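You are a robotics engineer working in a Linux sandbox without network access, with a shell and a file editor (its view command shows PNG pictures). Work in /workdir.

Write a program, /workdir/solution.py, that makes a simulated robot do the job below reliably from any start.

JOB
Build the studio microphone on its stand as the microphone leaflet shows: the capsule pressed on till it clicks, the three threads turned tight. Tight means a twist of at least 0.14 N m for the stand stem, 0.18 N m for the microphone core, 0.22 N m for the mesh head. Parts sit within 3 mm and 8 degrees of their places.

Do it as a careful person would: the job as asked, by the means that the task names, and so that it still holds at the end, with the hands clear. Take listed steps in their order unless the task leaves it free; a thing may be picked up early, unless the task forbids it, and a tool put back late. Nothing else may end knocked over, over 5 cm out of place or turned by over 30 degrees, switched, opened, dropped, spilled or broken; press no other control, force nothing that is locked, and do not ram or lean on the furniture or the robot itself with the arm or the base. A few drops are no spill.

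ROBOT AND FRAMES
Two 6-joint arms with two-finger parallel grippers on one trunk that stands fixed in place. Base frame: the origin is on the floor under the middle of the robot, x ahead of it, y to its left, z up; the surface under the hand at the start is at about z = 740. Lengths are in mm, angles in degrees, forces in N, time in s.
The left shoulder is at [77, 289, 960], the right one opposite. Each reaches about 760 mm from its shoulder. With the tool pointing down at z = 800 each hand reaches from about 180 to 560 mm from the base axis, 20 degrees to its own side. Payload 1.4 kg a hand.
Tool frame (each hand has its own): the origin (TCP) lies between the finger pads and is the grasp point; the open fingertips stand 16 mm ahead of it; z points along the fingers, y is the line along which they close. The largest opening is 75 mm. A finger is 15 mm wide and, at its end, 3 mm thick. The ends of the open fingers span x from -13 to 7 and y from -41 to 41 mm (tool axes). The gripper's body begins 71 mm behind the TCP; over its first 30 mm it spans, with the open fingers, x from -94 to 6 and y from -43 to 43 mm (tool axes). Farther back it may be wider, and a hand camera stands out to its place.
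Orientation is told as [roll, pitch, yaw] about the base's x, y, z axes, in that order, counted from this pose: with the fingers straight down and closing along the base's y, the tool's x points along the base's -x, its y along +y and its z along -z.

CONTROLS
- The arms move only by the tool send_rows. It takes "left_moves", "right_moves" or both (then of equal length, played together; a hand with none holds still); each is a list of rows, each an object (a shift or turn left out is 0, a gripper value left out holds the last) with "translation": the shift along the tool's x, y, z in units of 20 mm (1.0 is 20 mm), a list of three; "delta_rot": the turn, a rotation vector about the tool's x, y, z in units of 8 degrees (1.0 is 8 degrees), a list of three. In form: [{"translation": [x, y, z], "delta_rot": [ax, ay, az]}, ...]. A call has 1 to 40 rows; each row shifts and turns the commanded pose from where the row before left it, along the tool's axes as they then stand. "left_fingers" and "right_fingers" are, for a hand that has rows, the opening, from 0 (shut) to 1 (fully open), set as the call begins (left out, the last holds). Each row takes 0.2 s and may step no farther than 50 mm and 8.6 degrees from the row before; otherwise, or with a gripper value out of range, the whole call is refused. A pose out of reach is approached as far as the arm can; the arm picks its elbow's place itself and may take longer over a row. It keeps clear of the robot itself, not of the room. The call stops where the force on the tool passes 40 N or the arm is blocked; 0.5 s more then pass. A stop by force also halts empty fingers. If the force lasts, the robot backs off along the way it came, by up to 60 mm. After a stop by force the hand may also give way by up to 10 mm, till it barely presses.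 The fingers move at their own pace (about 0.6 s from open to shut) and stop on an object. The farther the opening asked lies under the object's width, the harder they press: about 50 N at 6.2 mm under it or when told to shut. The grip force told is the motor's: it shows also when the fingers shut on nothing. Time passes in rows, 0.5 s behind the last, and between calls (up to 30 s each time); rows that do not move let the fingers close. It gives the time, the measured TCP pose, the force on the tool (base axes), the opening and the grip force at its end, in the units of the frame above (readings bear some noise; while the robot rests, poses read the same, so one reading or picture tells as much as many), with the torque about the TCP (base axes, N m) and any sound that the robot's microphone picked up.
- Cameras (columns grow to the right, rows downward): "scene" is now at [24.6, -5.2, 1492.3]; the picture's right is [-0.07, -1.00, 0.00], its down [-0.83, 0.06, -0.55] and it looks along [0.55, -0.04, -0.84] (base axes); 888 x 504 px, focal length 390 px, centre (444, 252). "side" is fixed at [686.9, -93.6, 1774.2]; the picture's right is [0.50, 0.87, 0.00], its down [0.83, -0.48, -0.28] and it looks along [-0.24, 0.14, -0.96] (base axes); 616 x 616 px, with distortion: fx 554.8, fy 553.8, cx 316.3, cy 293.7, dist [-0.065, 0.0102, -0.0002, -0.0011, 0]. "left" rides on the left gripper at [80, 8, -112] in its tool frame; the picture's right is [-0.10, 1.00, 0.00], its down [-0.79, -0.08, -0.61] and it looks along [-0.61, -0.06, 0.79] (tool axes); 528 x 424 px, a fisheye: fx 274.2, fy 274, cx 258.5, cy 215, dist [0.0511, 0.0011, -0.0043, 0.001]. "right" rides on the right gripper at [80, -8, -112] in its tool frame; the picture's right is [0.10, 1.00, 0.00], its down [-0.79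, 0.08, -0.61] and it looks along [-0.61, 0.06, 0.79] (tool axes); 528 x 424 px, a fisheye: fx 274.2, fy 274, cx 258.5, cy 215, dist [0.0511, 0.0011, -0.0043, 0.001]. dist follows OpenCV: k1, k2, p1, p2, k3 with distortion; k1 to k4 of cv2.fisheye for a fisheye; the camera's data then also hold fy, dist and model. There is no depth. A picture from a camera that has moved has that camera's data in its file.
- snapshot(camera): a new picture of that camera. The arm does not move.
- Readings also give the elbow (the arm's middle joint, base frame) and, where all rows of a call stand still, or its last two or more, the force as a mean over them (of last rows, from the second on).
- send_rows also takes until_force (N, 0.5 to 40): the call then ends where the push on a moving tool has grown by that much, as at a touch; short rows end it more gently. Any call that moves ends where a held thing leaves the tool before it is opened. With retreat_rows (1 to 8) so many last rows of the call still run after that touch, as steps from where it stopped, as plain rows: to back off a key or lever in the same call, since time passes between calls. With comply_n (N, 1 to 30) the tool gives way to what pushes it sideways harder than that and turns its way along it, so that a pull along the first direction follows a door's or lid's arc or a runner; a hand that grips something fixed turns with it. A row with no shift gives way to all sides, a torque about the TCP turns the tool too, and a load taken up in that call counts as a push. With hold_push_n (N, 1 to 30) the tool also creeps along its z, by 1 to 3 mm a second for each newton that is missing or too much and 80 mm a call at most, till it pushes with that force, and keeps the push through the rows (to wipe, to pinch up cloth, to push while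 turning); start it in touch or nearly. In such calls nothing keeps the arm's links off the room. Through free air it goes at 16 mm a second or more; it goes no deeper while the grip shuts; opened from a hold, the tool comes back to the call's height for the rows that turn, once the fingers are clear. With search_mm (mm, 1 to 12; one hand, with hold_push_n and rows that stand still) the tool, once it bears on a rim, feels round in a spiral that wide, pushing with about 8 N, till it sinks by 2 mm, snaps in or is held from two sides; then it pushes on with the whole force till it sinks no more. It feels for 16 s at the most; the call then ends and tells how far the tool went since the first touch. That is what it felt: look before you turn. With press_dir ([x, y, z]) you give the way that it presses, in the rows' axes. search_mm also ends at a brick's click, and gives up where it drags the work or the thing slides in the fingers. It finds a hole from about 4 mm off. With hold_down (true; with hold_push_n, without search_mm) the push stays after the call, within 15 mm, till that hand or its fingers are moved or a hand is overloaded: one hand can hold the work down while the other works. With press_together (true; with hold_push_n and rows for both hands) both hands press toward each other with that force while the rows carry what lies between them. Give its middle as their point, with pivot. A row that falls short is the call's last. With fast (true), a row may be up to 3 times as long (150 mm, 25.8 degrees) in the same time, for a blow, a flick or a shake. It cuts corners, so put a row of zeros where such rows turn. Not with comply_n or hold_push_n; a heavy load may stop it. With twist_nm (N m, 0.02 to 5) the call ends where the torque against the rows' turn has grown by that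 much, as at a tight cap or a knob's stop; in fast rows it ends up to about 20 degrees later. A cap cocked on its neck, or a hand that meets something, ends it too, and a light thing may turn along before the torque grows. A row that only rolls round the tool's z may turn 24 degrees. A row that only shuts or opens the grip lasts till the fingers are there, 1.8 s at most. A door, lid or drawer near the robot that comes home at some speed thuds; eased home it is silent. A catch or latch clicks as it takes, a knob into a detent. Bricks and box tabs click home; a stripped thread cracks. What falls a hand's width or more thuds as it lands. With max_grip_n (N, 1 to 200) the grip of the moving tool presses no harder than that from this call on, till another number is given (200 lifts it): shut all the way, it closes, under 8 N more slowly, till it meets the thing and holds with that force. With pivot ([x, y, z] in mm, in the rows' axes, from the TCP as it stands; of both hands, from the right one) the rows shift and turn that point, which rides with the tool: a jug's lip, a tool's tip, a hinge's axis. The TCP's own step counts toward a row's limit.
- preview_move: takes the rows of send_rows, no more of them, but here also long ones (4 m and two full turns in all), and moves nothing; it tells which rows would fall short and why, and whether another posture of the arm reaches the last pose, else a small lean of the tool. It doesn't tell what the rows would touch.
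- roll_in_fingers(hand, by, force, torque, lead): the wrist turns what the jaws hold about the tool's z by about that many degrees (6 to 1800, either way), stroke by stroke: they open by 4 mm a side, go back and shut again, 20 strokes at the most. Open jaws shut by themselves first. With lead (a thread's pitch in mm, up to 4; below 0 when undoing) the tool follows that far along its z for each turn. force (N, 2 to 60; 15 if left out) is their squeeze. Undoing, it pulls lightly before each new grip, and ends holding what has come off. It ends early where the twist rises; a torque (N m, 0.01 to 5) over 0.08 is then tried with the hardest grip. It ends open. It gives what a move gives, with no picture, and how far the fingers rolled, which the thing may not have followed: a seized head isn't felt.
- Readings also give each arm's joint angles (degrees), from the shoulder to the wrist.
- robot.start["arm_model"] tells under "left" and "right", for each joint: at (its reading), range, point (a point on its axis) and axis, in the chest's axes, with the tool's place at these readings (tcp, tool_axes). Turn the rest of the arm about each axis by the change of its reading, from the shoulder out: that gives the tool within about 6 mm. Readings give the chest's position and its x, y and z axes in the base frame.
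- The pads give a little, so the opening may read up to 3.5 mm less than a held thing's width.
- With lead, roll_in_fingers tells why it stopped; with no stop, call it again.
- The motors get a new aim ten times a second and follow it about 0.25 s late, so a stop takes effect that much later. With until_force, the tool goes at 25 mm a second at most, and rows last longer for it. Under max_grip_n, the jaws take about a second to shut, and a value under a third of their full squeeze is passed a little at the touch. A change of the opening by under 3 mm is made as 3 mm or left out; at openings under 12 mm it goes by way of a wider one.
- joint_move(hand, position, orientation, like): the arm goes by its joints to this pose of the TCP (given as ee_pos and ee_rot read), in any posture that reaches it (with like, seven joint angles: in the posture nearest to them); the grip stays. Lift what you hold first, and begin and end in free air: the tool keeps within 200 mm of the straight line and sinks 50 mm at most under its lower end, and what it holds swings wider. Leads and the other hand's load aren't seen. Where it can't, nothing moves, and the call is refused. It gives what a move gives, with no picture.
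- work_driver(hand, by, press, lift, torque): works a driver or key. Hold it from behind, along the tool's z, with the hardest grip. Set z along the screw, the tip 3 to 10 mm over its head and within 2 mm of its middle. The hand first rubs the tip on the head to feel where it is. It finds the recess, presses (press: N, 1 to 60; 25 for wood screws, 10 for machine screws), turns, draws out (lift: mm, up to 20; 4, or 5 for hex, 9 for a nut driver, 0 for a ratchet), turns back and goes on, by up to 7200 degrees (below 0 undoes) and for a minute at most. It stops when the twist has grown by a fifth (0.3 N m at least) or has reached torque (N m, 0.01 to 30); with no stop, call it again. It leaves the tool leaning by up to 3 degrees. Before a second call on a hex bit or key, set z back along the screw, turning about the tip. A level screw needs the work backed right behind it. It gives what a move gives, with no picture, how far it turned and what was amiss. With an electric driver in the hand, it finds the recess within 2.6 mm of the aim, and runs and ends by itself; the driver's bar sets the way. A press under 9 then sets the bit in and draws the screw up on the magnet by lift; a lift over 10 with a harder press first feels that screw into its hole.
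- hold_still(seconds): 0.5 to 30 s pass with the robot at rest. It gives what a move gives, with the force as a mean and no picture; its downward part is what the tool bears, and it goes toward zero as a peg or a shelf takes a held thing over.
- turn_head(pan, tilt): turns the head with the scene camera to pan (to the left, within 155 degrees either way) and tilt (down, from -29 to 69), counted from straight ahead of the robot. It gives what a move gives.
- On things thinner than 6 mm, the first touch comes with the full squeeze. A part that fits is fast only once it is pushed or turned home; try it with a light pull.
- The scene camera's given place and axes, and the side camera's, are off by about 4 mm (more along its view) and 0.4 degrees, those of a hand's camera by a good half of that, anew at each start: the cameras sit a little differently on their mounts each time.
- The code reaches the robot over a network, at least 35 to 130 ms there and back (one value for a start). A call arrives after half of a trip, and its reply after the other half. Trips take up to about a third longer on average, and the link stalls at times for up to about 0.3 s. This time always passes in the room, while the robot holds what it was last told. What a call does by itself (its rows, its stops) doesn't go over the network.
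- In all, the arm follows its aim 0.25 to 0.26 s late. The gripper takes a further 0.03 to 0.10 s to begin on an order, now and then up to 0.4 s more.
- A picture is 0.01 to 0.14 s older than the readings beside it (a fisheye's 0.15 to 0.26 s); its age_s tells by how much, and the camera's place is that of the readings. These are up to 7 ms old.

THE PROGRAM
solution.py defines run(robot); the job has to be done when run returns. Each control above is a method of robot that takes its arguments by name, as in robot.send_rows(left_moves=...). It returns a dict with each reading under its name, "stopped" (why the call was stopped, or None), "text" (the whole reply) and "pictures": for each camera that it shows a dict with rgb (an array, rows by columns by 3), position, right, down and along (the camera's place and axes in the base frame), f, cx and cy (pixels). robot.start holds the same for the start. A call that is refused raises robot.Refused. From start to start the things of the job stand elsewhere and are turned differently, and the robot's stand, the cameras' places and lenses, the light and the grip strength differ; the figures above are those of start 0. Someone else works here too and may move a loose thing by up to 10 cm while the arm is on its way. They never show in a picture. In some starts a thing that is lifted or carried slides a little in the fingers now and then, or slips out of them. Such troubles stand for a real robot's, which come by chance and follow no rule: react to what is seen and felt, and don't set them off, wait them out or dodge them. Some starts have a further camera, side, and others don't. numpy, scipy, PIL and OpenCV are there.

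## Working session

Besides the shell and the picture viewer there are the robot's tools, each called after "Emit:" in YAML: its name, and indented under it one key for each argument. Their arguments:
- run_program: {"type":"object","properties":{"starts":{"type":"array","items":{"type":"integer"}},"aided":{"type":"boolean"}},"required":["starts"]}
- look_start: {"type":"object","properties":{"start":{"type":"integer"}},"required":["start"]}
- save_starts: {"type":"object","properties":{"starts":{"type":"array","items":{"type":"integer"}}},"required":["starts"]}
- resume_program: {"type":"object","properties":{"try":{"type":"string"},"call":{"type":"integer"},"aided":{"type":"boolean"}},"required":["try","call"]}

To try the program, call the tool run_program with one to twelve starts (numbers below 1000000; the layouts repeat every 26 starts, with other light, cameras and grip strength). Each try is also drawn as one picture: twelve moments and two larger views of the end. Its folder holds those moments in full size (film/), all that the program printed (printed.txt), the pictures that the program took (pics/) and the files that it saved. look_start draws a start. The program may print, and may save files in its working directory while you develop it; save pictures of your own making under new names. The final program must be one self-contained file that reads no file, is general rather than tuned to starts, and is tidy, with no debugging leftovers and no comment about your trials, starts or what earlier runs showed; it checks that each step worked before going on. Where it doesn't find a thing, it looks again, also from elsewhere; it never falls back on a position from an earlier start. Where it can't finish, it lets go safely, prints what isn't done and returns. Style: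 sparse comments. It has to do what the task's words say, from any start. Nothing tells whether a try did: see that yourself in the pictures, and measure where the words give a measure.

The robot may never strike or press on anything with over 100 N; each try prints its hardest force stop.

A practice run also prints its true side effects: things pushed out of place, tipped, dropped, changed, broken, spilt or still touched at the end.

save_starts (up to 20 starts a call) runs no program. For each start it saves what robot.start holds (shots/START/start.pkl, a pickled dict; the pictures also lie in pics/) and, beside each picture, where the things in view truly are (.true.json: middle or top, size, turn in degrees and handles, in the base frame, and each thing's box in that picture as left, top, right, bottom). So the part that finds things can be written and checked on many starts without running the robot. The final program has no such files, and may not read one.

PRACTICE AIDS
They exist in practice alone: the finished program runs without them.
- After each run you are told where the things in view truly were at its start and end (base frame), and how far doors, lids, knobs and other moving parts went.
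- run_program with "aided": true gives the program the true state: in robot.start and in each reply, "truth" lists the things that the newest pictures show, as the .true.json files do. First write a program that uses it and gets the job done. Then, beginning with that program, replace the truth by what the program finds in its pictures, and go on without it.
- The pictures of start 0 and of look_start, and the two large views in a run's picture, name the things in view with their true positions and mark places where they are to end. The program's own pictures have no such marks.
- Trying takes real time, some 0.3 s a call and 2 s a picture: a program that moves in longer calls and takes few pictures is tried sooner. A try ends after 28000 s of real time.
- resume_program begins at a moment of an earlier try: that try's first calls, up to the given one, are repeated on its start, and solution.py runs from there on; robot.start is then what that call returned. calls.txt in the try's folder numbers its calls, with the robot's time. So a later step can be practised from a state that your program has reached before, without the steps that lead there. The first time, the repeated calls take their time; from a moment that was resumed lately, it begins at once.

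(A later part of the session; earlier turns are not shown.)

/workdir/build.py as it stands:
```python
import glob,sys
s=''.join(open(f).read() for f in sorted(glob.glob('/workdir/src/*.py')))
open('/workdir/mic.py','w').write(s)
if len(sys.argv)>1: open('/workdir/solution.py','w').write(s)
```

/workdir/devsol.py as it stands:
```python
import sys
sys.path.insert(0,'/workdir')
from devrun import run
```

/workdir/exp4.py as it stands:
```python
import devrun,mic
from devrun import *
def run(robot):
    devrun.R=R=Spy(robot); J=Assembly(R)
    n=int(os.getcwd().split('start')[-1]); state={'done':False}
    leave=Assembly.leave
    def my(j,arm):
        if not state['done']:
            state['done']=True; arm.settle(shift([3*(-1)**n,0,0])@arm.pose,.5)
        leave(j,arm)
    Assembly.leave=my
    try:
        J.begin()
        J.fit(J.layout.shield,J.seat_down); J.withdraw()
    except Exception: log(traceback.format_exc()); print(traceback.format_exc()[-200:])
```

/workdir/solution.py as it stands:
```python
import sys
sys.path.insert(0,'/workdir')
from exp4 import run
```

```bash
cd /workdir; cat src/50_grasp.py src/60_bench.py
```

```text
# ---------------------------------------------------------------- choosing grips

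# H is the part's pose in the tool's frame, lean its tilt there, cost what the grip's weakness costs.
Grip = namedtuple("Grip", "H lean width cost")
# start is the part's pose, and spin and askew (a pose in the tool's frame) tell how the open fingers come round it.
Move = namedtuple("Move", "arm grip start spin askew target")
REGRIP_COST = 1.5


@cache
def grips_of(part):
    """Grips across the part's walls; the part leans in the plane of the pads."""
    grips = []
    for band, lean in itertools.product(part.bands, np.arange(-140, 141, 5.0)):
        R = about(Y, 180 + lean)
        inward, up = -R[:, 0], R[:, 2]
        wall = np.arange(band.low + 0.5, band.high)
        corner = np.array([PAD_FRONT if lean >= 0 else -8, 0, 16])
        hand, fingers = hand_balls(2 * band.radius + 2 * MARGIN), hand_balls(2 * band.radius + 2.5)
        past, found = ((corner - hand[:, :3]) @ inward + hand[:, 3]).max(), []
        for low, offset in itertools.product(np.arange(band.low - 14, band.high, 2.0), np.arange(-12, 13, 2.0)):
            H = pose(R @ about(Z, band.spin), corner + offset * inward - low * up)
            line = H[:3, 3] + wall[:, None] * up + np.outer(np.maximum([-2, 0, 2], 4 - band.depth), inward)[:, None]
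            touch = ((line[..., 0] > -9) & (line[..., 0] < 6.5) & (line[..., 2] > -12) & (line[..., 2] < 15.5)).sum(1).min()
            lever = abs(low + 8 - part.height / 2) * min(part.radius, 22) / 2000 + np.isfinite(band.depth)
            fit = touch >= 4 and offset + past < band.depth
            found.append((low, offset, H, 3 * max(0, 1 - touch / 18) ** 2 + lever if fit else np.inf))
        for _, group in itertools.groupby(found, lambda grip: (grip[0] + 4) // max(2, min(part.height // 7, 12))):
            _, _, H, cost = min(group, key=lambda grip: grip[3] + 0.02 * abs(grip[1]))
            if (np.isfinite(cost) and clearance(hand[None, :, :3], hand[:, 3], part.solids(H))[0] > 2
                    and clearance(fingers[None, :, :3], fingers[:, 3], part.solids(H))[0] > 1):
                grips.append(Grip(H, lean, 2 * band.radius, cost))
    return grips


def from_above(part, grip):
    """Whether the grip leaves the part's lower end free and in the camera's sight."""
    return -5 < grip.lean < (65 if part.round else 90)


def squared(H, grip):
    """The pose H in the tool's frame, once the pads have closed on the part as in grip."""
    lean = np.degrees(np.arctan2(-H[0, 2], -H[2, 2]))
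    return grip._replace(H=pose(about(Y, lean - grip.lean) @ grip.H[:3, :3], H[:3, 3] * [1, 0, 1]), lean=lean)


def askew(grip, angle):
    """The grip with the pads at an angle to the part's walls; they square the part as they close."""
    origin, axis = grip.H[:3, 3], grip.H[:3, 2]
    return grip._replace(H=swing(origin + axis * dot(8 * Z - origin, axis), np.cross(Y, axis), angle) @ grip.H)


def tool_for(T, spin, H):
    return T @ pose(about(Z, spin)) @ inverse(H)


def tool_like(part, T, H, old):
    """The tool pose that has the part at T in the grip H and closes most nearly as old does."""
    spin = bearing(old[:3, 1] @ T[:3, :3]) - bearing(Y @ H[:3, :3])
    return tool_for(T, spin * part.round, H)


def lifted(T, height):
    """Tool poses raised within the plane of the pads."""
    closing = T[..., :3, 1]
    return shift(np.asarray(height)[..., None] * unit(Z - closing[..., 2:] * closing)) @ T


def posture_cost(arm, T, solids, floors, opening, rise):
    """How awkward it is to have the tool at the poses T (n, 4, 4) and to rise from there."""
    cost = np.full(len(T), np.inf)
    balls = hand_balls(opening)
    at = np.flatnonzero((T[:, 2, :3] @ balls[:, :3].T - balls[:, 3]).min(1) + T[:, 2, 3] > TABLE_Z)
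    at = at[arm.chain.room(arm.chain.joints(T[at])) > -5]
    q = arm.model.joints(T[at])
    room = np.minimum(arm.chain.room(q), arm.chain.room(arm.model.joints(lifted(T[at], rise))))
    at, q, room = at[room > 2], q[room > 2], room[room > 2]
    low = clearance(carry(T[at], balls[:, :3]), balls[:, 3], floors)
    at, q, room, low = (values[low > 0.6] for values in (at, q, room, low))
    gap, far = arm.gap(q, solids, opening), norm((T[at, :3, 3] - arm.chain.root)[:, :2])
    clear = at[gap > 0.5]
    above, behind = (arm.gap(np.nan_to_num(arm.model.joints(out)), solids, opening)
                     for out in (lifted(T[clear], 25), T[clear] @ shift(-30 * Z)))
    gap[gap > 0.5] = np.minimum(gap[gap > 0.5], np.maximum(above, behind))
    cost[at] = np.where(gap > 0.5, 2 * np.maximum(0, 1 - room / 15) ** 2 + 2 * np.maximum(0, 1 - gap / 12) ** 2
                        + 0.7 * np.maximum(0, 1 - low / 4) + 2 * T[at, 2, 1] ** 2
                        + (q[:, 4] / 110) ** 2 + (q[:, 5] / 200) ** 2 + np.maximum(0, far - 500) / 130, np.inf)
    return cost


def reach_costs(arm, spins, poses, grips, solids, board, rise=30):
    """The cost for each pose of a part, each grip and each spin about the part's axis."""
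    costs = np.empty((len(poses), len(grips), len(spins)))
    widths = np.array([grip.width for grip in grips])
    for width in np.unique(widths):
        tools = tool_for(pose(), spins, np.array([grip.H for grip in grips if grip.width == width])[:, None])
        for cost, T in zip(costs, poses):
            cost[widths == width] = posture_cost(arm, T @ tools.reshape(-1, 4, 4), solids, floors(board),
                                                 width + 2 * MARGIN, rise).reshape(tools.shape[:2])
    return costs


def shuts_freely(part, T, grip, solids):
    """Whether the fingers can close on the part at T without meeting these solids."""
    balls = hand_balls(grip.width)
    return clearance(carry(tool_for(T, 0, grip.H), balls[:, :3])[None], balls[:, 3], solids)[0] > 0.5


def strokes(costs, limit=3.5):
    """For each spin, through how many degrees the hand can turn clockwise from there."""
    free, left = costs < limit, np.zeros(costs.shape)
    for _ in range(costs.shape[-1]):
        left = np.where(free & np.roll(free, 1, -1), np.roll(left, 1, -1) + 360 / costs.shape[-1], 0)
    return left


def resting_places(part, board, solids, arms):
    """Poses, upright and lying, at free spots of the board within easy reach."""
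    size = min(part.size, 55)
    x, y = grid(*[np.arange(size + 8 - half, half - size - 7, 10.0) for half in BOARD_HALF])
    spots = carry(board, np.c_[x, y, 0 * x + 12])
    free = clearance(spots[:, None], np.zeros(1), solids, size + 45) - size
    cost = np.min([np.abs(norm(spots[:, :2] - arm.chain.root[:2]) - 330) for arm in arms], 0) / 4 - free
    cost[free < 12] = np.inf
    axes = np.vstack([Z, heading(np.arange(0, 360, 45.0))])[[part.round] + [part.height > 15] * 8]
    poses = np.zeros((0, 4, 4))
    while np.isfinite(cost.min()) and len(poses) < 8 * len(axes):
        spot = spots[cost.argmin()]
        cost[norm(spots - spot) < 75] = np.inf
        found = part.rest(part.around(spot, axes), board)
        points = carry(found, part.points)
        on_board = (np.abs(carry(inverse(board) @ found, part.points)[..., :2]) < BOARD_HALF).all((1, 2))
        poses = np.vstack([poses, found[on_board & (clearance(points, 0 * points[0, :, 0], solids) > 8)]])
    return poses


def plan_move(part, grips, arms, finish, board, solids, shunned=()):
    """The next move of the part: straight to its place (target None), or to a resting place for a better grip.

    finish gives, for each arm and grip, the cost of putting the part in its place.
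    """
    weak = np.array([grip.cost for grip in grips])
    poses = np.array([part.pose] + [part.flipped(part.pose)] * part.either_way)
    picks, angles = [], []
    for angle in (0, -7, 7, -14, 14, -21, 21, -28, 28) if part.round else (0,):
        if picks and (np.min(picks[0]) < 2 or abs(angle) > 14 and np.min(picks) < 1 + (angle / 14) ** 2):
            break
        slanted, near = [askew(grip, angle) for grip in grips], solids + part.solids(pad=2) * bool(angle)
        picks.append(np.array([reach_costs(arm, part.spins, poses, slanted, near, board) for arm in arms]) + (angle / 14) ** 2)
        angles.append(angle)
    picks = np.array(picks)
    tried = [[sum(move.arm is arm and abs(move.grip.lean - grip.lean) < 15 for move in shunned) for grip in grips]
             for arm in arms]
    start = picks.min((0, 2, 4)) + weak + tried
    total, targets = (start + finish)[None], [None]
    if total.min() > 2 * REGRIP_COST:
        places = resting_places(part, board, solids, arms)
        there = np.full((len(places),) + start.shape, np.inf)
        for hand, arm in enumerate(arms):
            useful = np.union1d(np.argsort(start[hand])[:110], np.argsort(finish[hand] + weak)[:60])
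            there[:, hand, useful] = reach_costs(arm, part.spins[::2], places, [grips[k] for k in useful], solids, board).min(-1)
        left = (there + weak + finish).min((1, 2)) + REGRIP_COST
        for _ in range(2):
            onward = np.minimum(finish, (there + left[:, None, None]).min(0, initial=np.inf))
            left = (there + weak + onward).min((1, 2)) + REGRIP_COST
        total, targets = np.vstack([total, start + there + left[:, None, None]]), targets + list(places)
    if not np.isfinite(total.min()):
        raise Trouble("no grip on the %s leads to its place" % part.name)
    target, arm, grip = cheapest(total)
    slant, way, spin = cheapest(picks[:, arm, :, grip])
    return Move(arms[arm], grips[grip], poses[way], part.spins[spin], askew(grips[grip], angles[slant]).H, targets[target])


# ---------------------------------------------------------------- the bench

# Spots of the board's frame that each hand looks at to search the bench. The first two serve for its calibration.
SWEEP = {"left": [(0, 170, 400), (0, 0, 300), (0, 400, 300), (190, 330, 300), (190, 80, 300), (-110, 200, 280)],
         "right": [(0, -170, 400), (0, 0, 300), (190, -200, 300), (-110, -150, 280)]}


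class Bench:
    """The two arms at the layout: they look, find parts, pick them up and put them down."""

    def __init__(self, robot):
        self.robot, self.arms = robot, []
        self.arms += [Arm(robot, side, self.arms) for side in PARK]
        self.layout, self.head, self.whites, self.tried = None, None, {}, []
        self.mishaps = Trouble, ValueError, robot.Refused

    def other(self, arm):
        return self.arms[arm is self.arms[0]]

    def solids(self, *without):
        """What the hands keep clear of. Till the shield is seen elsewhere, it may still stand in its holder."""
        layout, shield = self.layout, self.layout.shield
        lost = shield in layout.loose() and (shield.pose is None or shield.doubt > 2)
        return layout.solids(*without) + keep_out(layout.board) + shield.solids(layout.holder, 2) * lost

    def obstacles(self, arm):
        return floors(self.layout.board) + self.solids() + self.other(arm).solids()

    def begin(self):
        for arm in self.arms:
            arm.go_home()
        for pan, tilt in ((0, 58), (8, 52), (-8, 64)):
            self.robot.turn_head(pan=pan, tilt=tilt)
            view = self.head_view()
            board = find_board(view)
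            if board is not None:
                break
        else:
            raise Trouble("the work board is not to be seen")
        self.layout, self.head = Layout(board), view.T
        self.survey()
        self.sweep(2)
        for part in self.layout.loose():
            if part.pose is None:
                self.layout.seek(part, [])

    def head_view(self):
        return View(self.robot.snapshot(camera="scene")["pictures"]["scene"])

    def balance(self, view, camera):
        white = board_colour(view, self.layout.board)
        view.white = self.whites[camera] = self.whites.get(camera, view.log.mean()) if white is None else white

    def survey(self):
        for arm in self.arms:
            self.park(arm)
        view = self.head_view()
        view.T = self.head
        self.balance(view, "scene")
        self.layout.survey(view)

    def sweep(self, count=None, rise=52):
        for arm in self.arms:
            for x, y, distance in SWEEP[arm.side][:count]:
                spot = carry(self.layout.board, [[x, y, 0]])[0]
                if self.face(arm, spot, distance, self.layout.solids(self.layout.base), rise=rise):
                    self.layout.note(self.look(arm))
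            self.park(arm)

    def look(self, arm):
        """A picture from the hand, which also trims the arm's calibration and the base's place."""
        view, layout, base = arm.snapshot(), self.layout, self.layout.base
        if arm.opening > 20 and arm.part is None:
            arm.model.learn_mount(view, arm.opening)
        view.T, view.screens = arm.pose @ arm.model.mount(), self.other(arm).solids()
        for hand in self.arms:
            for piece in hand_pieces(hand.opening):
                view.shade(view.covered, carry(hand.pose, piece), 2)
        hands = view.covered.copy()
        load = [] if arm.part is None else arm.part.solids(arm.held_pose)
        for solid in layout.solids(base) + base.solids()[1:] + view.screens + load:
            view.shade(view.covered, corners(solid), 4)
        found = arm.model.learn_place(view, arm.q, layout.board, base.pose[:3, 3], base.doubt)
        if found is not None and found[2] > 15:
            layout.move_stack(shift([*found[0], 0]))
            base.doubt = max(0.5, found[1])
        self.balance(view, arm.side)
        view.covered = hands
        return view

    def travel(self, arm, goal):
        try:
            way = arm.route(goal, self.obstacles(arm))
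        except Trouble:
            self.rise(arm, 50)
            way = arm.route(goal, self.obstacles(arm))
        arm.follow(way)

    def face(self, arm, point, distance, screens, shun=None, rise=52):
        """Brings the hand's camera to where it sees the point. False where there is no such place."""
        goal = arm.vantage(point, distance, self.obstacles(arm), screens, shun, rise)[0]
        if goal is not None:
            self.travel(arm, goal)
        return goal is not None

    def park(self, arm):
        if not arm.parked():
            self.travel(arm, arm.home)
            arm.go_home()

    def hover(self, arm, T, height):
        """Travels to where the way in to the tool pose T begins."""
        self.park(self.other(arm))
        self.travel(arm, arm.way_out(T, height, self.obstacles(arm))[-1])

    def rise(self, arm, height=45):
        arm.follow(arm.way_out(arm.pose, height, self.obstacles(arm)), 0.5)

    def descend(self, arm, T, height=45):
        """Goes the way in to the tool pose T, with a halt to trim the aim."""
        way = arm.way_out(T, height, self.obstacles(arm))[::-1]
        if len(way) > 5:
            arm.glide(way[:-3], 0.6)
            arm.settle(arm.model.tool(way[-4]), 1.5, 1)
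        arm.glide(way[-3:])
        arm.settle(T, 1, 2)

    def close_view(self, part, shun=None):
        """A picture of the part's believed place from the hand that gets the best one."""
        point, screens = part.middle(), self.layout.solids(part)
        distance, solids = max(210, 2 * part.height), floors(self.layout.board) + self.solids()
        arm = min(self.arms, key=lambda arm: arm.vantage(point, distance, solids, screens, shun)[1]
                  + norm(point - arm.chain.root) / 150)
        self.park(self.other(arm))
        if not self.face(arm, point, distance, screens, shun):
            raise Trouble("no hand gets a look at the %s" % part.name)
        return self.look(arm)

    def find(self, part):
        """Makes sure of a loose part's pose by a close look, searching ever wider for it."""
        shunned = []
        for attempt in range(5):
            if part.pose is None:
                self.survey()
            if part.pose is None or clashes(part, part.pose, shunned):
                self.sweep(rise=(52, 70, 35)[attempt % 3])
                self.layout.seek(part, shunned)
            if part.pose is not None:
                if self.layout.confirm(part, self.close_view(part)):
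                    return
                shunned, part.pose = part.solids() + shunned * (attempt % 3 < 2), None
        raise Trouble("the %s is not to be found" % part.name)

    def pick(self, part, move):
        """Picks the part up as planned. False where a last look shows it elsewhere."""
        arm, part.pose = move.arm, move.start
        T = tool_for(part.pose, move.spin, move.askew)
        self.tried.append(move)
        arm.fingers(move.grip.width + 2 * MARGIN)
        self.hover(arm, T, 45)
        view = self.look(arm)
        astray = anchor(view, [part], self.layout.solids(part), part.middle(), 7)
        if not self.layout.confirm(part, view):
            part.pose = None
        if part.pose is None or (np.abs(part.pose - move.start)[:3, 2:] > [0.12, 4]).any():
            self.tried.pop()
            return False
        part.pose = shift(-astray) @ part.pose
        self.descend(arm, tool_like(part, part.pose, move.askew, T))
        self.layout.views = []
        in_holder = self.layout.in_holder(part)
        arm.take(part, move.grip)
        if in_holder:
            arm.line(lifted(arm.pose, 25), 0.3)
        self.rise(arm)
        return True

    def put_down(self, arm, targets):
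        """Lays or stands the held part at the handiest of these poses."""
        part = arm.part
        for drop in (0, 2, 4, 7, 10):
            costs = reach_costs(arm, part.spins, shift(drop * Z) @ targets, [arm.grip], self.solids(), self.layout.board)[:, 0]
            if np.isfinite(costs).any():
                break
        else:
            raise Trouble("there is no place to put the %s down" % part.name)
        target, spin = cheapest(costs)
        T = shift(drop * Z) @ tool_for(targets[target], part.spins[spin], arm.grip.H)
        self.hover(arm, T, 40)
        self.look(arm)
        self.descend(arm, lifted(T, -0.5), 40)
        arm.release()
        part.pose, part.doubt = targets[target], 2
        self.rise(arm)

    def fetch(self, part, finish):
        """Gets the part into a grip that finish, a cost for arms and grips, allows. Gives the arm."""
        for arm in self.arms:
            if arm.part is part:
                return arm
        for _ in range(8):
            self.find(part)
            move = plan_move(part, grips_of(part), self.arms, finish, self.layout.board, self.solids(part), self.tried)
            if self.pick(part, move):
                if move.target is None:
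                    return move.arm
                self.put_down(move.arm, move.target[None])
                self.tried.pop()
        raise Trouble("the %s could not be picked up" % part.name)
```

```bash
cd /workdir; cat src/70_steps.py
```

```text
# ---------------------------------------------------------------- assembly

# The twist (N m, as reckoned from the wrist's give) at which a thread is tight with some to spare.
TIGHT = 0.38
# How far a thread is sure to run freely, and the finest step in turning it.
THREAD, NOTCH = 1050, 2.5
# Where to aim, off the seen axis, on each try to enter a part.
AIMS = np.vstack([np.zeros(3), heading(np.arange(0, 360, 120.0))])
# The way in which a part feels for its entry, and how hard it presses (N) along it.
SPIRAL = np.r_[1, 2.5, np.linspace(4, 0, 22)][:, None] * heading(100.0 * np.arange(24))
SPIRAL[:, 2] = np.interp(np.arange(24), [0, 4], [3, -1.5])
TOUCH = np.interp(np.arange(24), [2, 6], [0, 1]) * (1 + 0.7 * (-1) ** np.arange(1, 25))
# How a part may have slid between the pads, and how it may have stuck on the stand.
SLIPS = combinations(np.arange(-12, 13, 1.5), [0], np.arange(-12, 13, 1.5), [0], np.arange(-24, 25, 4), [0])
TILTS = np.arange(-16, 17, 4)


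class Assembly(Bench):
    """The steps of the leaflet."""

    def seat_costs(self, part, grips, height, rise):
        """For each arm, grip and spin, how awkward it is to hold the part at this height over its seat."""
        layout, T = self.layout, self.layout.seat(part, height)
        below = [solid for other in layout.stack() if other is not part for solid in other.solids()]
        costs = np.vstack([reach_costs(arm, part.spins, [T], grips, self.solids(part), layout.board, rise) for arm in self.arms])
        return costs + np.array([[0 if shuts_freely(part, T, grip, below) else np.inf] for grip in grips])

    def entry_costs(self, part, grips):
        unseen = np.array([[0 if from_above(part, grip) else 3] for grip in grips])
        return self.seat_costs(part, grips, part.play, part.over + 10 - part.play) + unseen

    def offset(self, part, T):
        """How far the part at T is off its seat's axis, how high over the seat, and how much it tilts."""
        T = inverse(self.layout.seat(part)) @ T
        return norm(T[:2, 3]), T[2, 3], angle_between(T[:3, 2], Z)

    def attend(self, arm, part, height):
        """Brings the other hand's camera to where it sees the joint from the side."""
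        helper, layout = self.other(arm), self.layout
        screens = layout.solids(*layout.stack()) + arm.solids()
        if helper.part is None:
            helper.fingers(70)
        self.face(helper, layout.seat(part, height)[:3, 3], 170, screens, carry(arm.pose, [CAMERA_PLACE])[0], 25)

    def watch(self, hands, part, T):
        """Pictures from these hands, each lined up on the edges where the part at T enters."""
        layout, views = self.layout, [self.look(hand) for hand in hands]
        below = [other for other in layout.stack() if other is not part]
        for hand, view in zip(hands, views):
            hand.model.displace(anchor(view, below, part.solids(T), layout.seat(part, part.entry)[:3, 3]))
            weigh_looks(view, layout.board, [], part.solids(T))
        return views, [solid for other in below for solid in other.solids()]

    def gauge(self, arm):
        """Sees how the held part stands to the stack, and corrects the grip by that."""
        part = arm.part
        views, below = self.watch([arm, self.other(arm)], part, arm.held_pose)
        spread = np.array([2, 1, 2, 0.7, 3, 0.7 * (part is self.layout.shield)])
        side = np.cross(arm.pose[:3, 1], arm.held_pose[:3, 2])
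        find = fit_free(views, part, arm.pose @ squared(arm.grip.H, arm.grip).H, side, below, spread, SLIPS)
        if find.edges < 0.35:
            raise Trouble("the %s doesn't show in the hand as it should" % part.name)
        H = inverse(arm.pose) @ find.pose
        arm.grip = squared(H, arm.grip)._replace(H=H)
        return find.pose

    def inspect(self, arm, part):
        """Sees how the part sits on the stand. Gives its height over the seat and its tilt."""
        if norm(arm.pose[:3, 3] - part.middle()) > 200:
            self.attend(self.other(arm), part, part.height / 2)
        self.attend(arm, part, part.height / 2)
        views, below = self.watch([arm, self.other(arm)], part, part.pose)
        far = combinations([0], [0], np.arange(-1, part.over + 3), TILTS, TILTS, [0])
        find = fit_free(views, part, self.layout.seat(part), X, below, np.array([0.7, 0.7, 3, 2, 2, 0]), far)
        if find.edges + 0.4 * find.colour < 0.4:
            part.pose, part.fitted = None, False
            raise Trouble("the %s is not on the stand" % part.name)
        part.pose = find.pose
        return self.offset(part, find.pose)[1:]

    def line_up(self, arm, aim):
        """Brings the held part to the pose aim, by sight."""
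        for _ in range(4):
            seen = self.gauge(arm)
            T = tool_like(arm.part, aim, arm.grip.H, arm.pose)
            way = arm.model.joints(straight(arm.pose, T))
            if arm.chain.room(way).min() < 0.5 or arm.gap(way, self.obstacles(arm), arm.opening).min() < 0:
                raise Trouble("the %s can't be lined up in this grip" % arm.part.name)
            if norm(seen[:3, 3] - aim[:3, 3]) > 4:
                arm.glide(way)
            arm.settle(T, 0.6, tip=arm.grip.H)
            if norm(seen[:3, 3] - aim[:3, 3]) < 2.5:
                break

    def holding(self, arm, spots):
        """Joint angles that hold the part upright at these spots over its seat."""
        return arm.model.joints(shift(spots) @ tool_like(arm.part, self.layout.seat(arm.part), arm.grip.H, arm.pose))

    def spot(self, arm):
        return arm.held_pose[:3, 3] - self.layout.seat(arm.part)[:3, 3]

    def feel_in(self, arm, aim):
        """Slides the held part lightly over its entry, in narrowing circles round aim, till it slips in."""
        entry, middle = arm.part.entry, aim
        for _ in range(4):
            q = self.holding(arm, middle + SPIRAL + entry * Z)
            arm.run(q + np.outer(TOUCH, arm.lean(q[-1], -Z)))
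            if self.spot(arm)[2] < entry - 1.5:
                break
            middle = middle + np.clip(0.6 * (aim - self.spot(arm)), -1.5, 1.5) * [1, 1, 0]

    def lower(self, arm, force):
        """Lets the held part down till it rests, or bears this force; shakes it where it sticks."""
        part, push, height = arm.part, 0.0, self.spot(arm)[2]
        while height > part.play + 0.5 and push <= force:
            step = 3 if height > part.entry - 6 else 7
            q = self.holding(arm, max(height - step, part.play - 1.2) * Z)
            q = q + arm.lean(q, -push * Z)
            if push >= 1.5 and height > part.play + 1.5:
                arm.run(q + SHAKE)
            else:
                arm.glide(q[None], 0.3)
            last, height = height, self.spot(arm)[2]
            push = push + 1.5 if last - height < 0.8 else max(0, push - 0.75)

    def leave(self, arm):
        """Lets go of the part on the stand."""
        part = arm.part
        part.pose, part.fitted, part.doubt = self.layout.seat(part, part.play), True, 0
        part.turned, part.clicked = 0, False
        arm.release()
        self.rise(arm, 50)

    def put_on(self, part):
        """Fetches the part and sets it on the stand. Gives the arm, which then hovers over it."""
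        layout = self.layout
        arm = self.fetch(part, self.entry_costs(part, grips_of(part)).min(-1))
        spin = part.spins[self.entry_costs(part, [arm.grip])[self.arms.index(arm), 0].argmin()]
        self.hover(arm, tool_for(layout.seat(part, part.over + 8), spin, arm.grip.H), 10)
        self.attend(arm, part, part.entry)
        for aim in AIMS:
            self.line_up(arm, shift(aim) @ layout.seat(part, part.entry + 4))
            self.feel_in(arm, aim)
            self.lower(arm, 1.5 if part.radius > 2 * part.height else 4.5)
            off, height, tilt = self.offset(part, self.gauge(arm))
            if height < max(part.play + 1.5, part.entry - 4) and off < 5:
                self.leave(arm)
                return arm
            arm.line(lifted(arm.pose, part.entry + 8 - height), 0.3)
        raise Trouble("the %s doesn't enter" % part.name)

    def regrips(self, part, height):
        """Upright grips on the part as it sits on the stand, and their costs for each arm and spin."""
        grips = [grip for grip in grips_of(part) if from_above(part, grip)]
        costs = self.seat_costs(part, grips, height, 0) + np.array([[grip.cost] for grip in grips])
        if not np.isfinite(costs.min()):
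            raise Trouble("no hand reaches the %s on the stand" % part.name)
        return grips, costs

    def reach(self, arm, part, grip, T):
        """Brings the open fingers round the part on the stand."""
        arm.fingers(grip.width + 2 * MARGIN)
        self.hover(arm, T, 60)
        self.watch([arm], part, part.pose)
        self.descend(arm, T, 60)

    def stroke(self, arm, part, way, pace):
        """Turns the part along way, pressing lightly, till it is tight; pace at a time where the thread may end.

        Gives the waypoint reached, and whether it is tight.
        """
        at, twist = 0, 0
        while at < len(way) - 1 and twist < TIGHT:
            step = NOTCH if twist > 0.2 else np.clip(THREAD - part.turned, pace, 30)
            last, at = at, min(len(way) - 1, at + int(step / NOTCH))
            part.turned += NOTCH * (at - last)
            arm.run([q + arm.lean(q, -3 * Z) for q in way[at:last:-3][::-1]])
            twist = -arm.effort()[5]
        return at, twist >= TIGHT

    def screw(self, arm, part):
        """Turns the part, grip by grip, till it is tight twice running, and checks that it is down."""
        grips, costs = self.regrips(part, 2)
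        spans = strokes(costs)
        costs = 300 / (spans + 1) + np.array([[grip.cost + abs(grip.lean - 10) / 25] for grip in grips])
        hand, index, spin = cheapest(costs)
        arm, grip, angles = self.arms[hand], grips[index], np.arange(5, spans[hand, index, spin] - 4, NOTCH)
        if len(angles) * NOTCH < 30:
            raise Trouble("no hand has room to turn the %s" % part.name)
        tools = tool_for(self.layout.seat(part, 2), part.spins[spin] - angles, grip.H)
        at, tight, limit = len(tools) // 2, 0, part.turned + 1.5 * THREAD
        self.reach(arm, part, grip, tools[at])
        while tight < (2 if part.turned > THREAD - 60 else 4) and part.turned < limit:
            way = arm.model.joints(tools)
            arm.glide(way[at::-1], 1)
            arm.settle(tools[0], 1.5, 1)
            arm.squeeze(min(45, 1100 / grip.width), grip.width)
            at, stopped = self.stroke(arm, part, way, NOTCH * (2 - tight))
            arm.release()
            tight = stopped * (1 + tight * (at * NOTCH < 45))
        self.rise(arm, 60)
        height, tilt = self.inspect(arm, part)
        if tight < 2 or height > (3.2 if part.turned > THREAD - 60 else 2) or tilt > 5:
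            raise Trouble("the %s is not screwed down tight" % part.name)

    def push(self, part):
        """Takes hold of the part on the stand and pushes it down, harder each time, till it clicks. Gives the arm."""
        grips, costs = self.regrips(part, part.play)
        tools = tool_for(self.layout.seat(part, part.play), part.spins, np.array([grip.H for grip in grips])[:, None])
        for hand, index, spin in np.argwhere(np.isfinite(costs)):
            arm = self.arms[hand]
            q = arm.model.joints(tools[index, spin])
            lead = arm.lean(q, -36 * Z)
            costs[hand, index, spin] += norm(lead) / 10 + max(0, 5 - arm.chain.room(q + lead))
        hand, index, spin = cheapest(costs)
        arm = self.arms[hand]
        self.reach(arm, part, grips[index], tools[index, spin])
        arm.squeeze(45, grips[index].width)
        rest, ramp = arm.q, np.interp(np.arange(1, 24), [0, 10, 13, 21], [0, 1, 1, 0])
        for force in (22, 28, 33):
            with suppress(Trouble):
                arm.run(rest + np.outer(ramp, arm.lean(rest, -force * Z)))
            part.clicked = any(sound in str(arm.reply.get("heard")) for sound in ("snap", "click"))
            if part.clicked or arm.reply["stopped"]:
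                break
        arm.release()
        self.rise(arm, 50)
        return arm

    def press(self, arm, part):
        """Presses the part on, and checks that it has clicked or else is plainly down."""
        height, tilt = self.inspect(arm if part.clicked else self.push(part), part)
        if height > (2.5 if part.clicked else 0.6):
            part.clicked = False
            raise Trouble("the %s is not pressed home" % part.name)

    def seat_down(self, arm, part):
        """Sees that a loose-fitting part is down. Where it is cocked or leans, the pads set it straight."""
        for attempt in range(5):
            height, tilt = self.inspect(arm, part)
            aside = 0 if part.round else self.offset(part, shift(part.middle()))[0]
            if height < (2 if part.round else 3) and tilt < 5 and aside < (2.3 if attempt < 3 else 4):
                return
            height = max(0, self.offset(part, shift(part.middle() - part.height / 2 * Z))[1])
            grips, costs = self.regrips(part, height)
            lean = bearing(part.pose[:3, 2] @ self.layout.seat(part)[:3, :3]) + 45 * (attempt > 1) * attempt
            costs = costs + 3 * np.cos(np.radians(part.spins - lean)) ** 2
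            hand, index, spin = cheapest(costs)
            arm, T = self.arms[hand], self.layout.seat(part, height)
            self.reach(arm, part, grips[index], tool_for(T, part.spins[spin], grips[index].H))
            part.pose, part.fitted = T if part.round else part.pose, False
            arm.take(part, grips[index])
            if aside:
                arm.settle(tool_like(part, T, arm.grip.H, arm.pose), 0.5)
            self.lower(arm, 1.5 * (1 + attempt))
            self.leave(arm)
        raise Trouble("the %s doesn't go down" % part.name)

    def let_go(self, arm):
        """Leaves a held part on the stand if it has entered, and else on the board; then clears the hand."""
        part, layout = arm.part, self.layout
        if part is not None and arm.opening > 1.5:
            arm.grip = arm.grip._replace(width=arm.opening)
            off, height, _ = self.offset(part, arm.held_pose)
            if off < 8 and height < part.entry - 2:
                return self.leave(arm)
            self.rise(arm, 30)
            return self.put_down(arm, resting_places(part, layout.board, self.solids(), [arm]))
        if arm.shut:
            arm.release()
        self.rise(arm, 50)

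    def withdraw(self):
        """Empties both hands and parks them."""
        for arm in self.arms:
            if not arm.parked() or arm.part is not None:
                with suppress(*self.mishaps):
                    self.let_go(arm)
        for arm in self.arms:
            with suppress(*self.mishaps):
                self.park(arm)
        for arm in self.arms:
            self.park(arm)
            arm.go_home()

    def recover(self, part):
        """Clears the hands after a mishap. A part that left them may have dropped into its place."""
        self.withdraw()
        if part.pose is None and part.released is not None and self.offset(part, part.released)[0] < 25:
            part.pose, part.fitted = self.layout.seat(part, part.play), True
        if part.fitted:
            with suppress(Trouble):
                self.inspect(self.arms[0], part)
        if not part.fitted:
            self.survey()

    def fit(self, part, finish):
        """One step of the leaflet, with several tries."""
        self.tried = []
        for attempt in range(6):
            try:
                if attempt:
                    self.recover(part)
                elif not self.layout.views:
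                    self.survey()
                finish(self.arms[0] if part.fitted else self.put_on(part), part)
                part.pose = self.layout.seat(part)
                return
            except self.mishaps as trouble:
                print("Trouble with the %s: %s." % (part.name, trouble))
        raise Trouble("the %s could not be fitted" % part.name)

    def build(self, done):
        self.begin()
        steps = self.screw, self.seat_down, self.screw, self.seat_down, self.seat_down, self.press, self.screw, self.seat_down
        for part, finish in zip(self.layout.parts, steps):
            self.fit(part, finish)
            done.append(part.name)


def run(robot):
    job, done = Assembly(robot), []
    try:
        job.build(done)
    except job.mishaps as trouble:
        print("Not done: %s. Still to fit: %s." % (trouble, ", ".join(p.name for p in make_parts()[1 + len(done):])))
    else:
        print("The microphone is built.")
    if job.layout is not None:
        try:
            job.withdraw()
        except job.mishaps as trouble:
            print("The hands are not parked: %s." % trouble)
```

```bash
cd /workdir; grep -h '!!' runs/052*/log.txt | awk '{$1=$2=$3="";print}' | sort | uniq -c; grep -h TROUBLE runs/052*/log.txt | head; for d in runs/053*; do echo $d; grep -E 'fit|reach|DONE|took' $d/log.txt | tail -7 | cut -c1-190; done; python3 build.py; cp devsol.py solution.py
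```

```text
      8    !! snap None
 660 1504 2131   TROUBLE the right hand has no free way < route travel park withdraw run
runs/053_start13
  39   92  140   fit pop shield prior [-1.1 -0.6 20.9] tilt [-0.2 -0.1] -> [ 0.1  0.  22.2] tilt [-0.2 -0.3] e 0.88 c 1.46 anch [ 0.  -0.6  0. ] [ 0.8 -0.1  0.2] TRUE [ 1.   1.  21.5] y-91 t
  51  117  185   fit pop shield prior [-0.6  0.2  1.3] tilt [-0.4  0. ] -> [0.1 1.9 2.6] tilt [0.1 0.7] e 1.01 c 1.60 anch [ 0.2 -1.   0.4] [ 0.2 -0.3  0.5] TRUE [1.  2.  0.5] y-91 t1
  60  137  223   fit pop shield prior [0. 0. 0.] tilt [0. 0.] -> [ 2.7 -0.4  1.2] tilt [ 0.9 -0.5] e 0.88 c 1.39 anch [-0.2 -1.6 -1.7] [ 0.5 -0.3  0.1] TRUE [2.  0.  0.5] y-90 t1
  60  137  223  reach right pop shield lean 70 [77.2  0.  39.4] 14
  70  163  249 took pop shield w 13.2 lean 70.8 [76.1  0.  40.9] F 27.5
  81  186  288   fit pop shield prior [0. 0. 0.] tilt [0. 0.] -> [ 1.4  0.6 -0.1] tilt [ 1.  -0.1] e 0.97 c 1.51 anch [-0.2 -0.  -0.6] [ 0.2 -0.2  0.3] TRUE [2.  0.  0.5] y-90 t1
  81  186  288 DONE pop shield TRUE [2.  0.  0.5] y-90 t1 real 288
runs/053_start19
  26   67  105 took pop shield w 13.1 lean 69.8 [76.4  0.  40. ] F 29.7
  33   80  132   fit pop shield prior [ 2.4 -3.  30.4] tilt [-0.2  0.9] -> [ 3.3 -3.1 28.5] tilt [1.1 0.7] e 0.97 c 1.69 anch [-0.3 -1.2 -0.7] [ 0.6 -0.2  0.4] TRUE [ 4.  -2.  27.5] y-90 t1
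  39   92  151   fit pop shield prior [-0.9 -0.2 19.5] tilt [-0.1  0.2] -> [ 0.9  0.  16.9] tilt [0.1 0.1] e 0.92 c 1.67 anch [ 0.  -0.4  0. ] [ 0.8 -0.1  0.2] TRUE [ 1.   0.  18.5] y-90 t0
  44  102  169   fit pop shield prior [-0.6  0.  19.8] tilt [0.  0.1] -> [-0.6  0.2 20.9] tilt [-0.4 -0.1] e 1.00 c 1.62 anch [ 0.  -0.2  0. ] [ 0.8 -0.1  0.2] TRUE [ 0.   1.  21.5] y-90 t0
  50  114  194   fit pop shield prior [-0.9 -0.3  0.5] tilt [-0.1 -0.1] -> [-0.3  0.5  1.3] tilt [-0.1  0.3] e 1.12 c 1.65 anch [ 0.1 -0.2  0.4] [ 0.8 -0.2  0.4] TRUE [0.  0.  0.5] y-90 t0
  59  132  231   fit pop shield prior [0. 0. 0.] tilt [0. 0.] -> [-1.9  0.4  1. ] tilt [-1.2 -0. ] e 1.09 c 1.02 anch [-0.2  0.2 -0.4] [ 0.6 -0.1  0.2] TRUE [-2.   0.   0.5] y-90 t1
  59  132  231 DONE pop shield TRUE [-2.   0.   0.5] y-90 t1 real 231
runs/053_start2
  22   63   98   fit pop shield prior [ 115.3 -240.1  -14. ] tilt [0. 0.] -> [ 124.5 -239.5  -12.6] tilt [-2.6 -0.2] e 1.27 c 0.00 anch [ 0.  0. -1.] TRUE [ 116.  -240.   -13.5] y-90 t1
  26   73  109 took pop shield w 13.1 lean 69.8 [76.5  0.  39.6] F 29.7
  33   87  135   fit pop shield prior [-0.2 -0.3 30.5] tilt [-0.   0.5] -> [ 2.2 -0.3 31.7] tilt [ 1.7 -0. ] e 1.03 c 1.64 anch [-0.2 -0.2 -0.5] [0.4 0.  0. ] TRUE [ 2.  -1.  31.5] y-90 t1
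  39   99  155   fit pop shield prior [-1.6 -0.4 19.6] tilt [-0.2 -0. ] -> [-1.1  0.3 19.3] tilt [-0.5  0. ] e 1.03 c 1.68 anch [ 0. -1.  0.] [0.8 0.  0. ] TRUE [-1.   1.  19.5] y-92 t1
  50  123  196   fit pop shield prior [-1.4 -0.4  0.9] tilt [-0.4  0.1] -> [-1.4  0.2  1.8] tilt [-0.7  0.2] e 1.17 c 1.64 anch [ 0.1 -0.6  0.2] [0.8 0.  0. ] TRUE [-1.   1.   0.5] y-92 t1
  59  142  233   fit pop shield prior [0. 0. 0.] tilt [0. 0.] -> [-0.   0.4  1.3] tilt [ 0.  -0.1] e 1.16 c 1.59 anch [-0.2  0.6 -0.8] [ 1.   0.1 -0.2] TRUE [0.  0.  0.5] y-91 t0
  59  142  233 DONE pop shield TRUE [0.  0.  0.5] y-91 t0 real 233
runs/053_start4
  39   91  140   fit pop shield prior [-0.6  2.  20.1] tilt [0.  0.3] -> [-0.5  2.2 19.9] tilt [-0.6  0.1] e 0.90 c 1.70 anch [ 0.2 -1.   0.6] [ 1.2 -0.2  0.4] TRUE [ 0.   3.  19.5] y-90 t1
  52  117  187   fit pop shield prior [ 1.2 -0.5  0.9] tilt [-0.1  0. ] -> [-0.8 -0.2 -0.1] tilt [-0.3  0.2] e 0.96 c 1.87 anch [ 0.1 -0.6  0.2] [-1.8  0.2 -0.4] TRUE [0.  1.  0.5] y-90 t0
  61  135  225   fit pop shield prior [0. 0. 0.] tilt [0. 0.] -> [-3.  -2.8  2. ] tilt [-2.  -1.8] e 1.04 c 1.59 anch [ 0.1 -0.2  0.2] [ 0.4 -0.2  0.3] TRUE [-3.  -3.   0.5] y-90 t3
  61  135  225  reach left pop shield lean 70 [77.2  0.  39.4] 14
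  71  166  257 took pop shield w 13.4 lean 68.3 [79.1  0.  39.6] F 29.9
  83  190  303   fit pop shield prior [0. 0. 0.] tilt [0. 0.] -> [-0.7 -0.7  0.4] tilt [-0.4  0. ] e 1.15 c 1.59 anch [-0.2  0.  -0.4] [0.2 0.1 0.2] TRUE [0.  0.  0.5] y-90 t0
  83  190  303 DONE pop shield TRUE [0.  0.  0.5] y-90 t0 real 303
```

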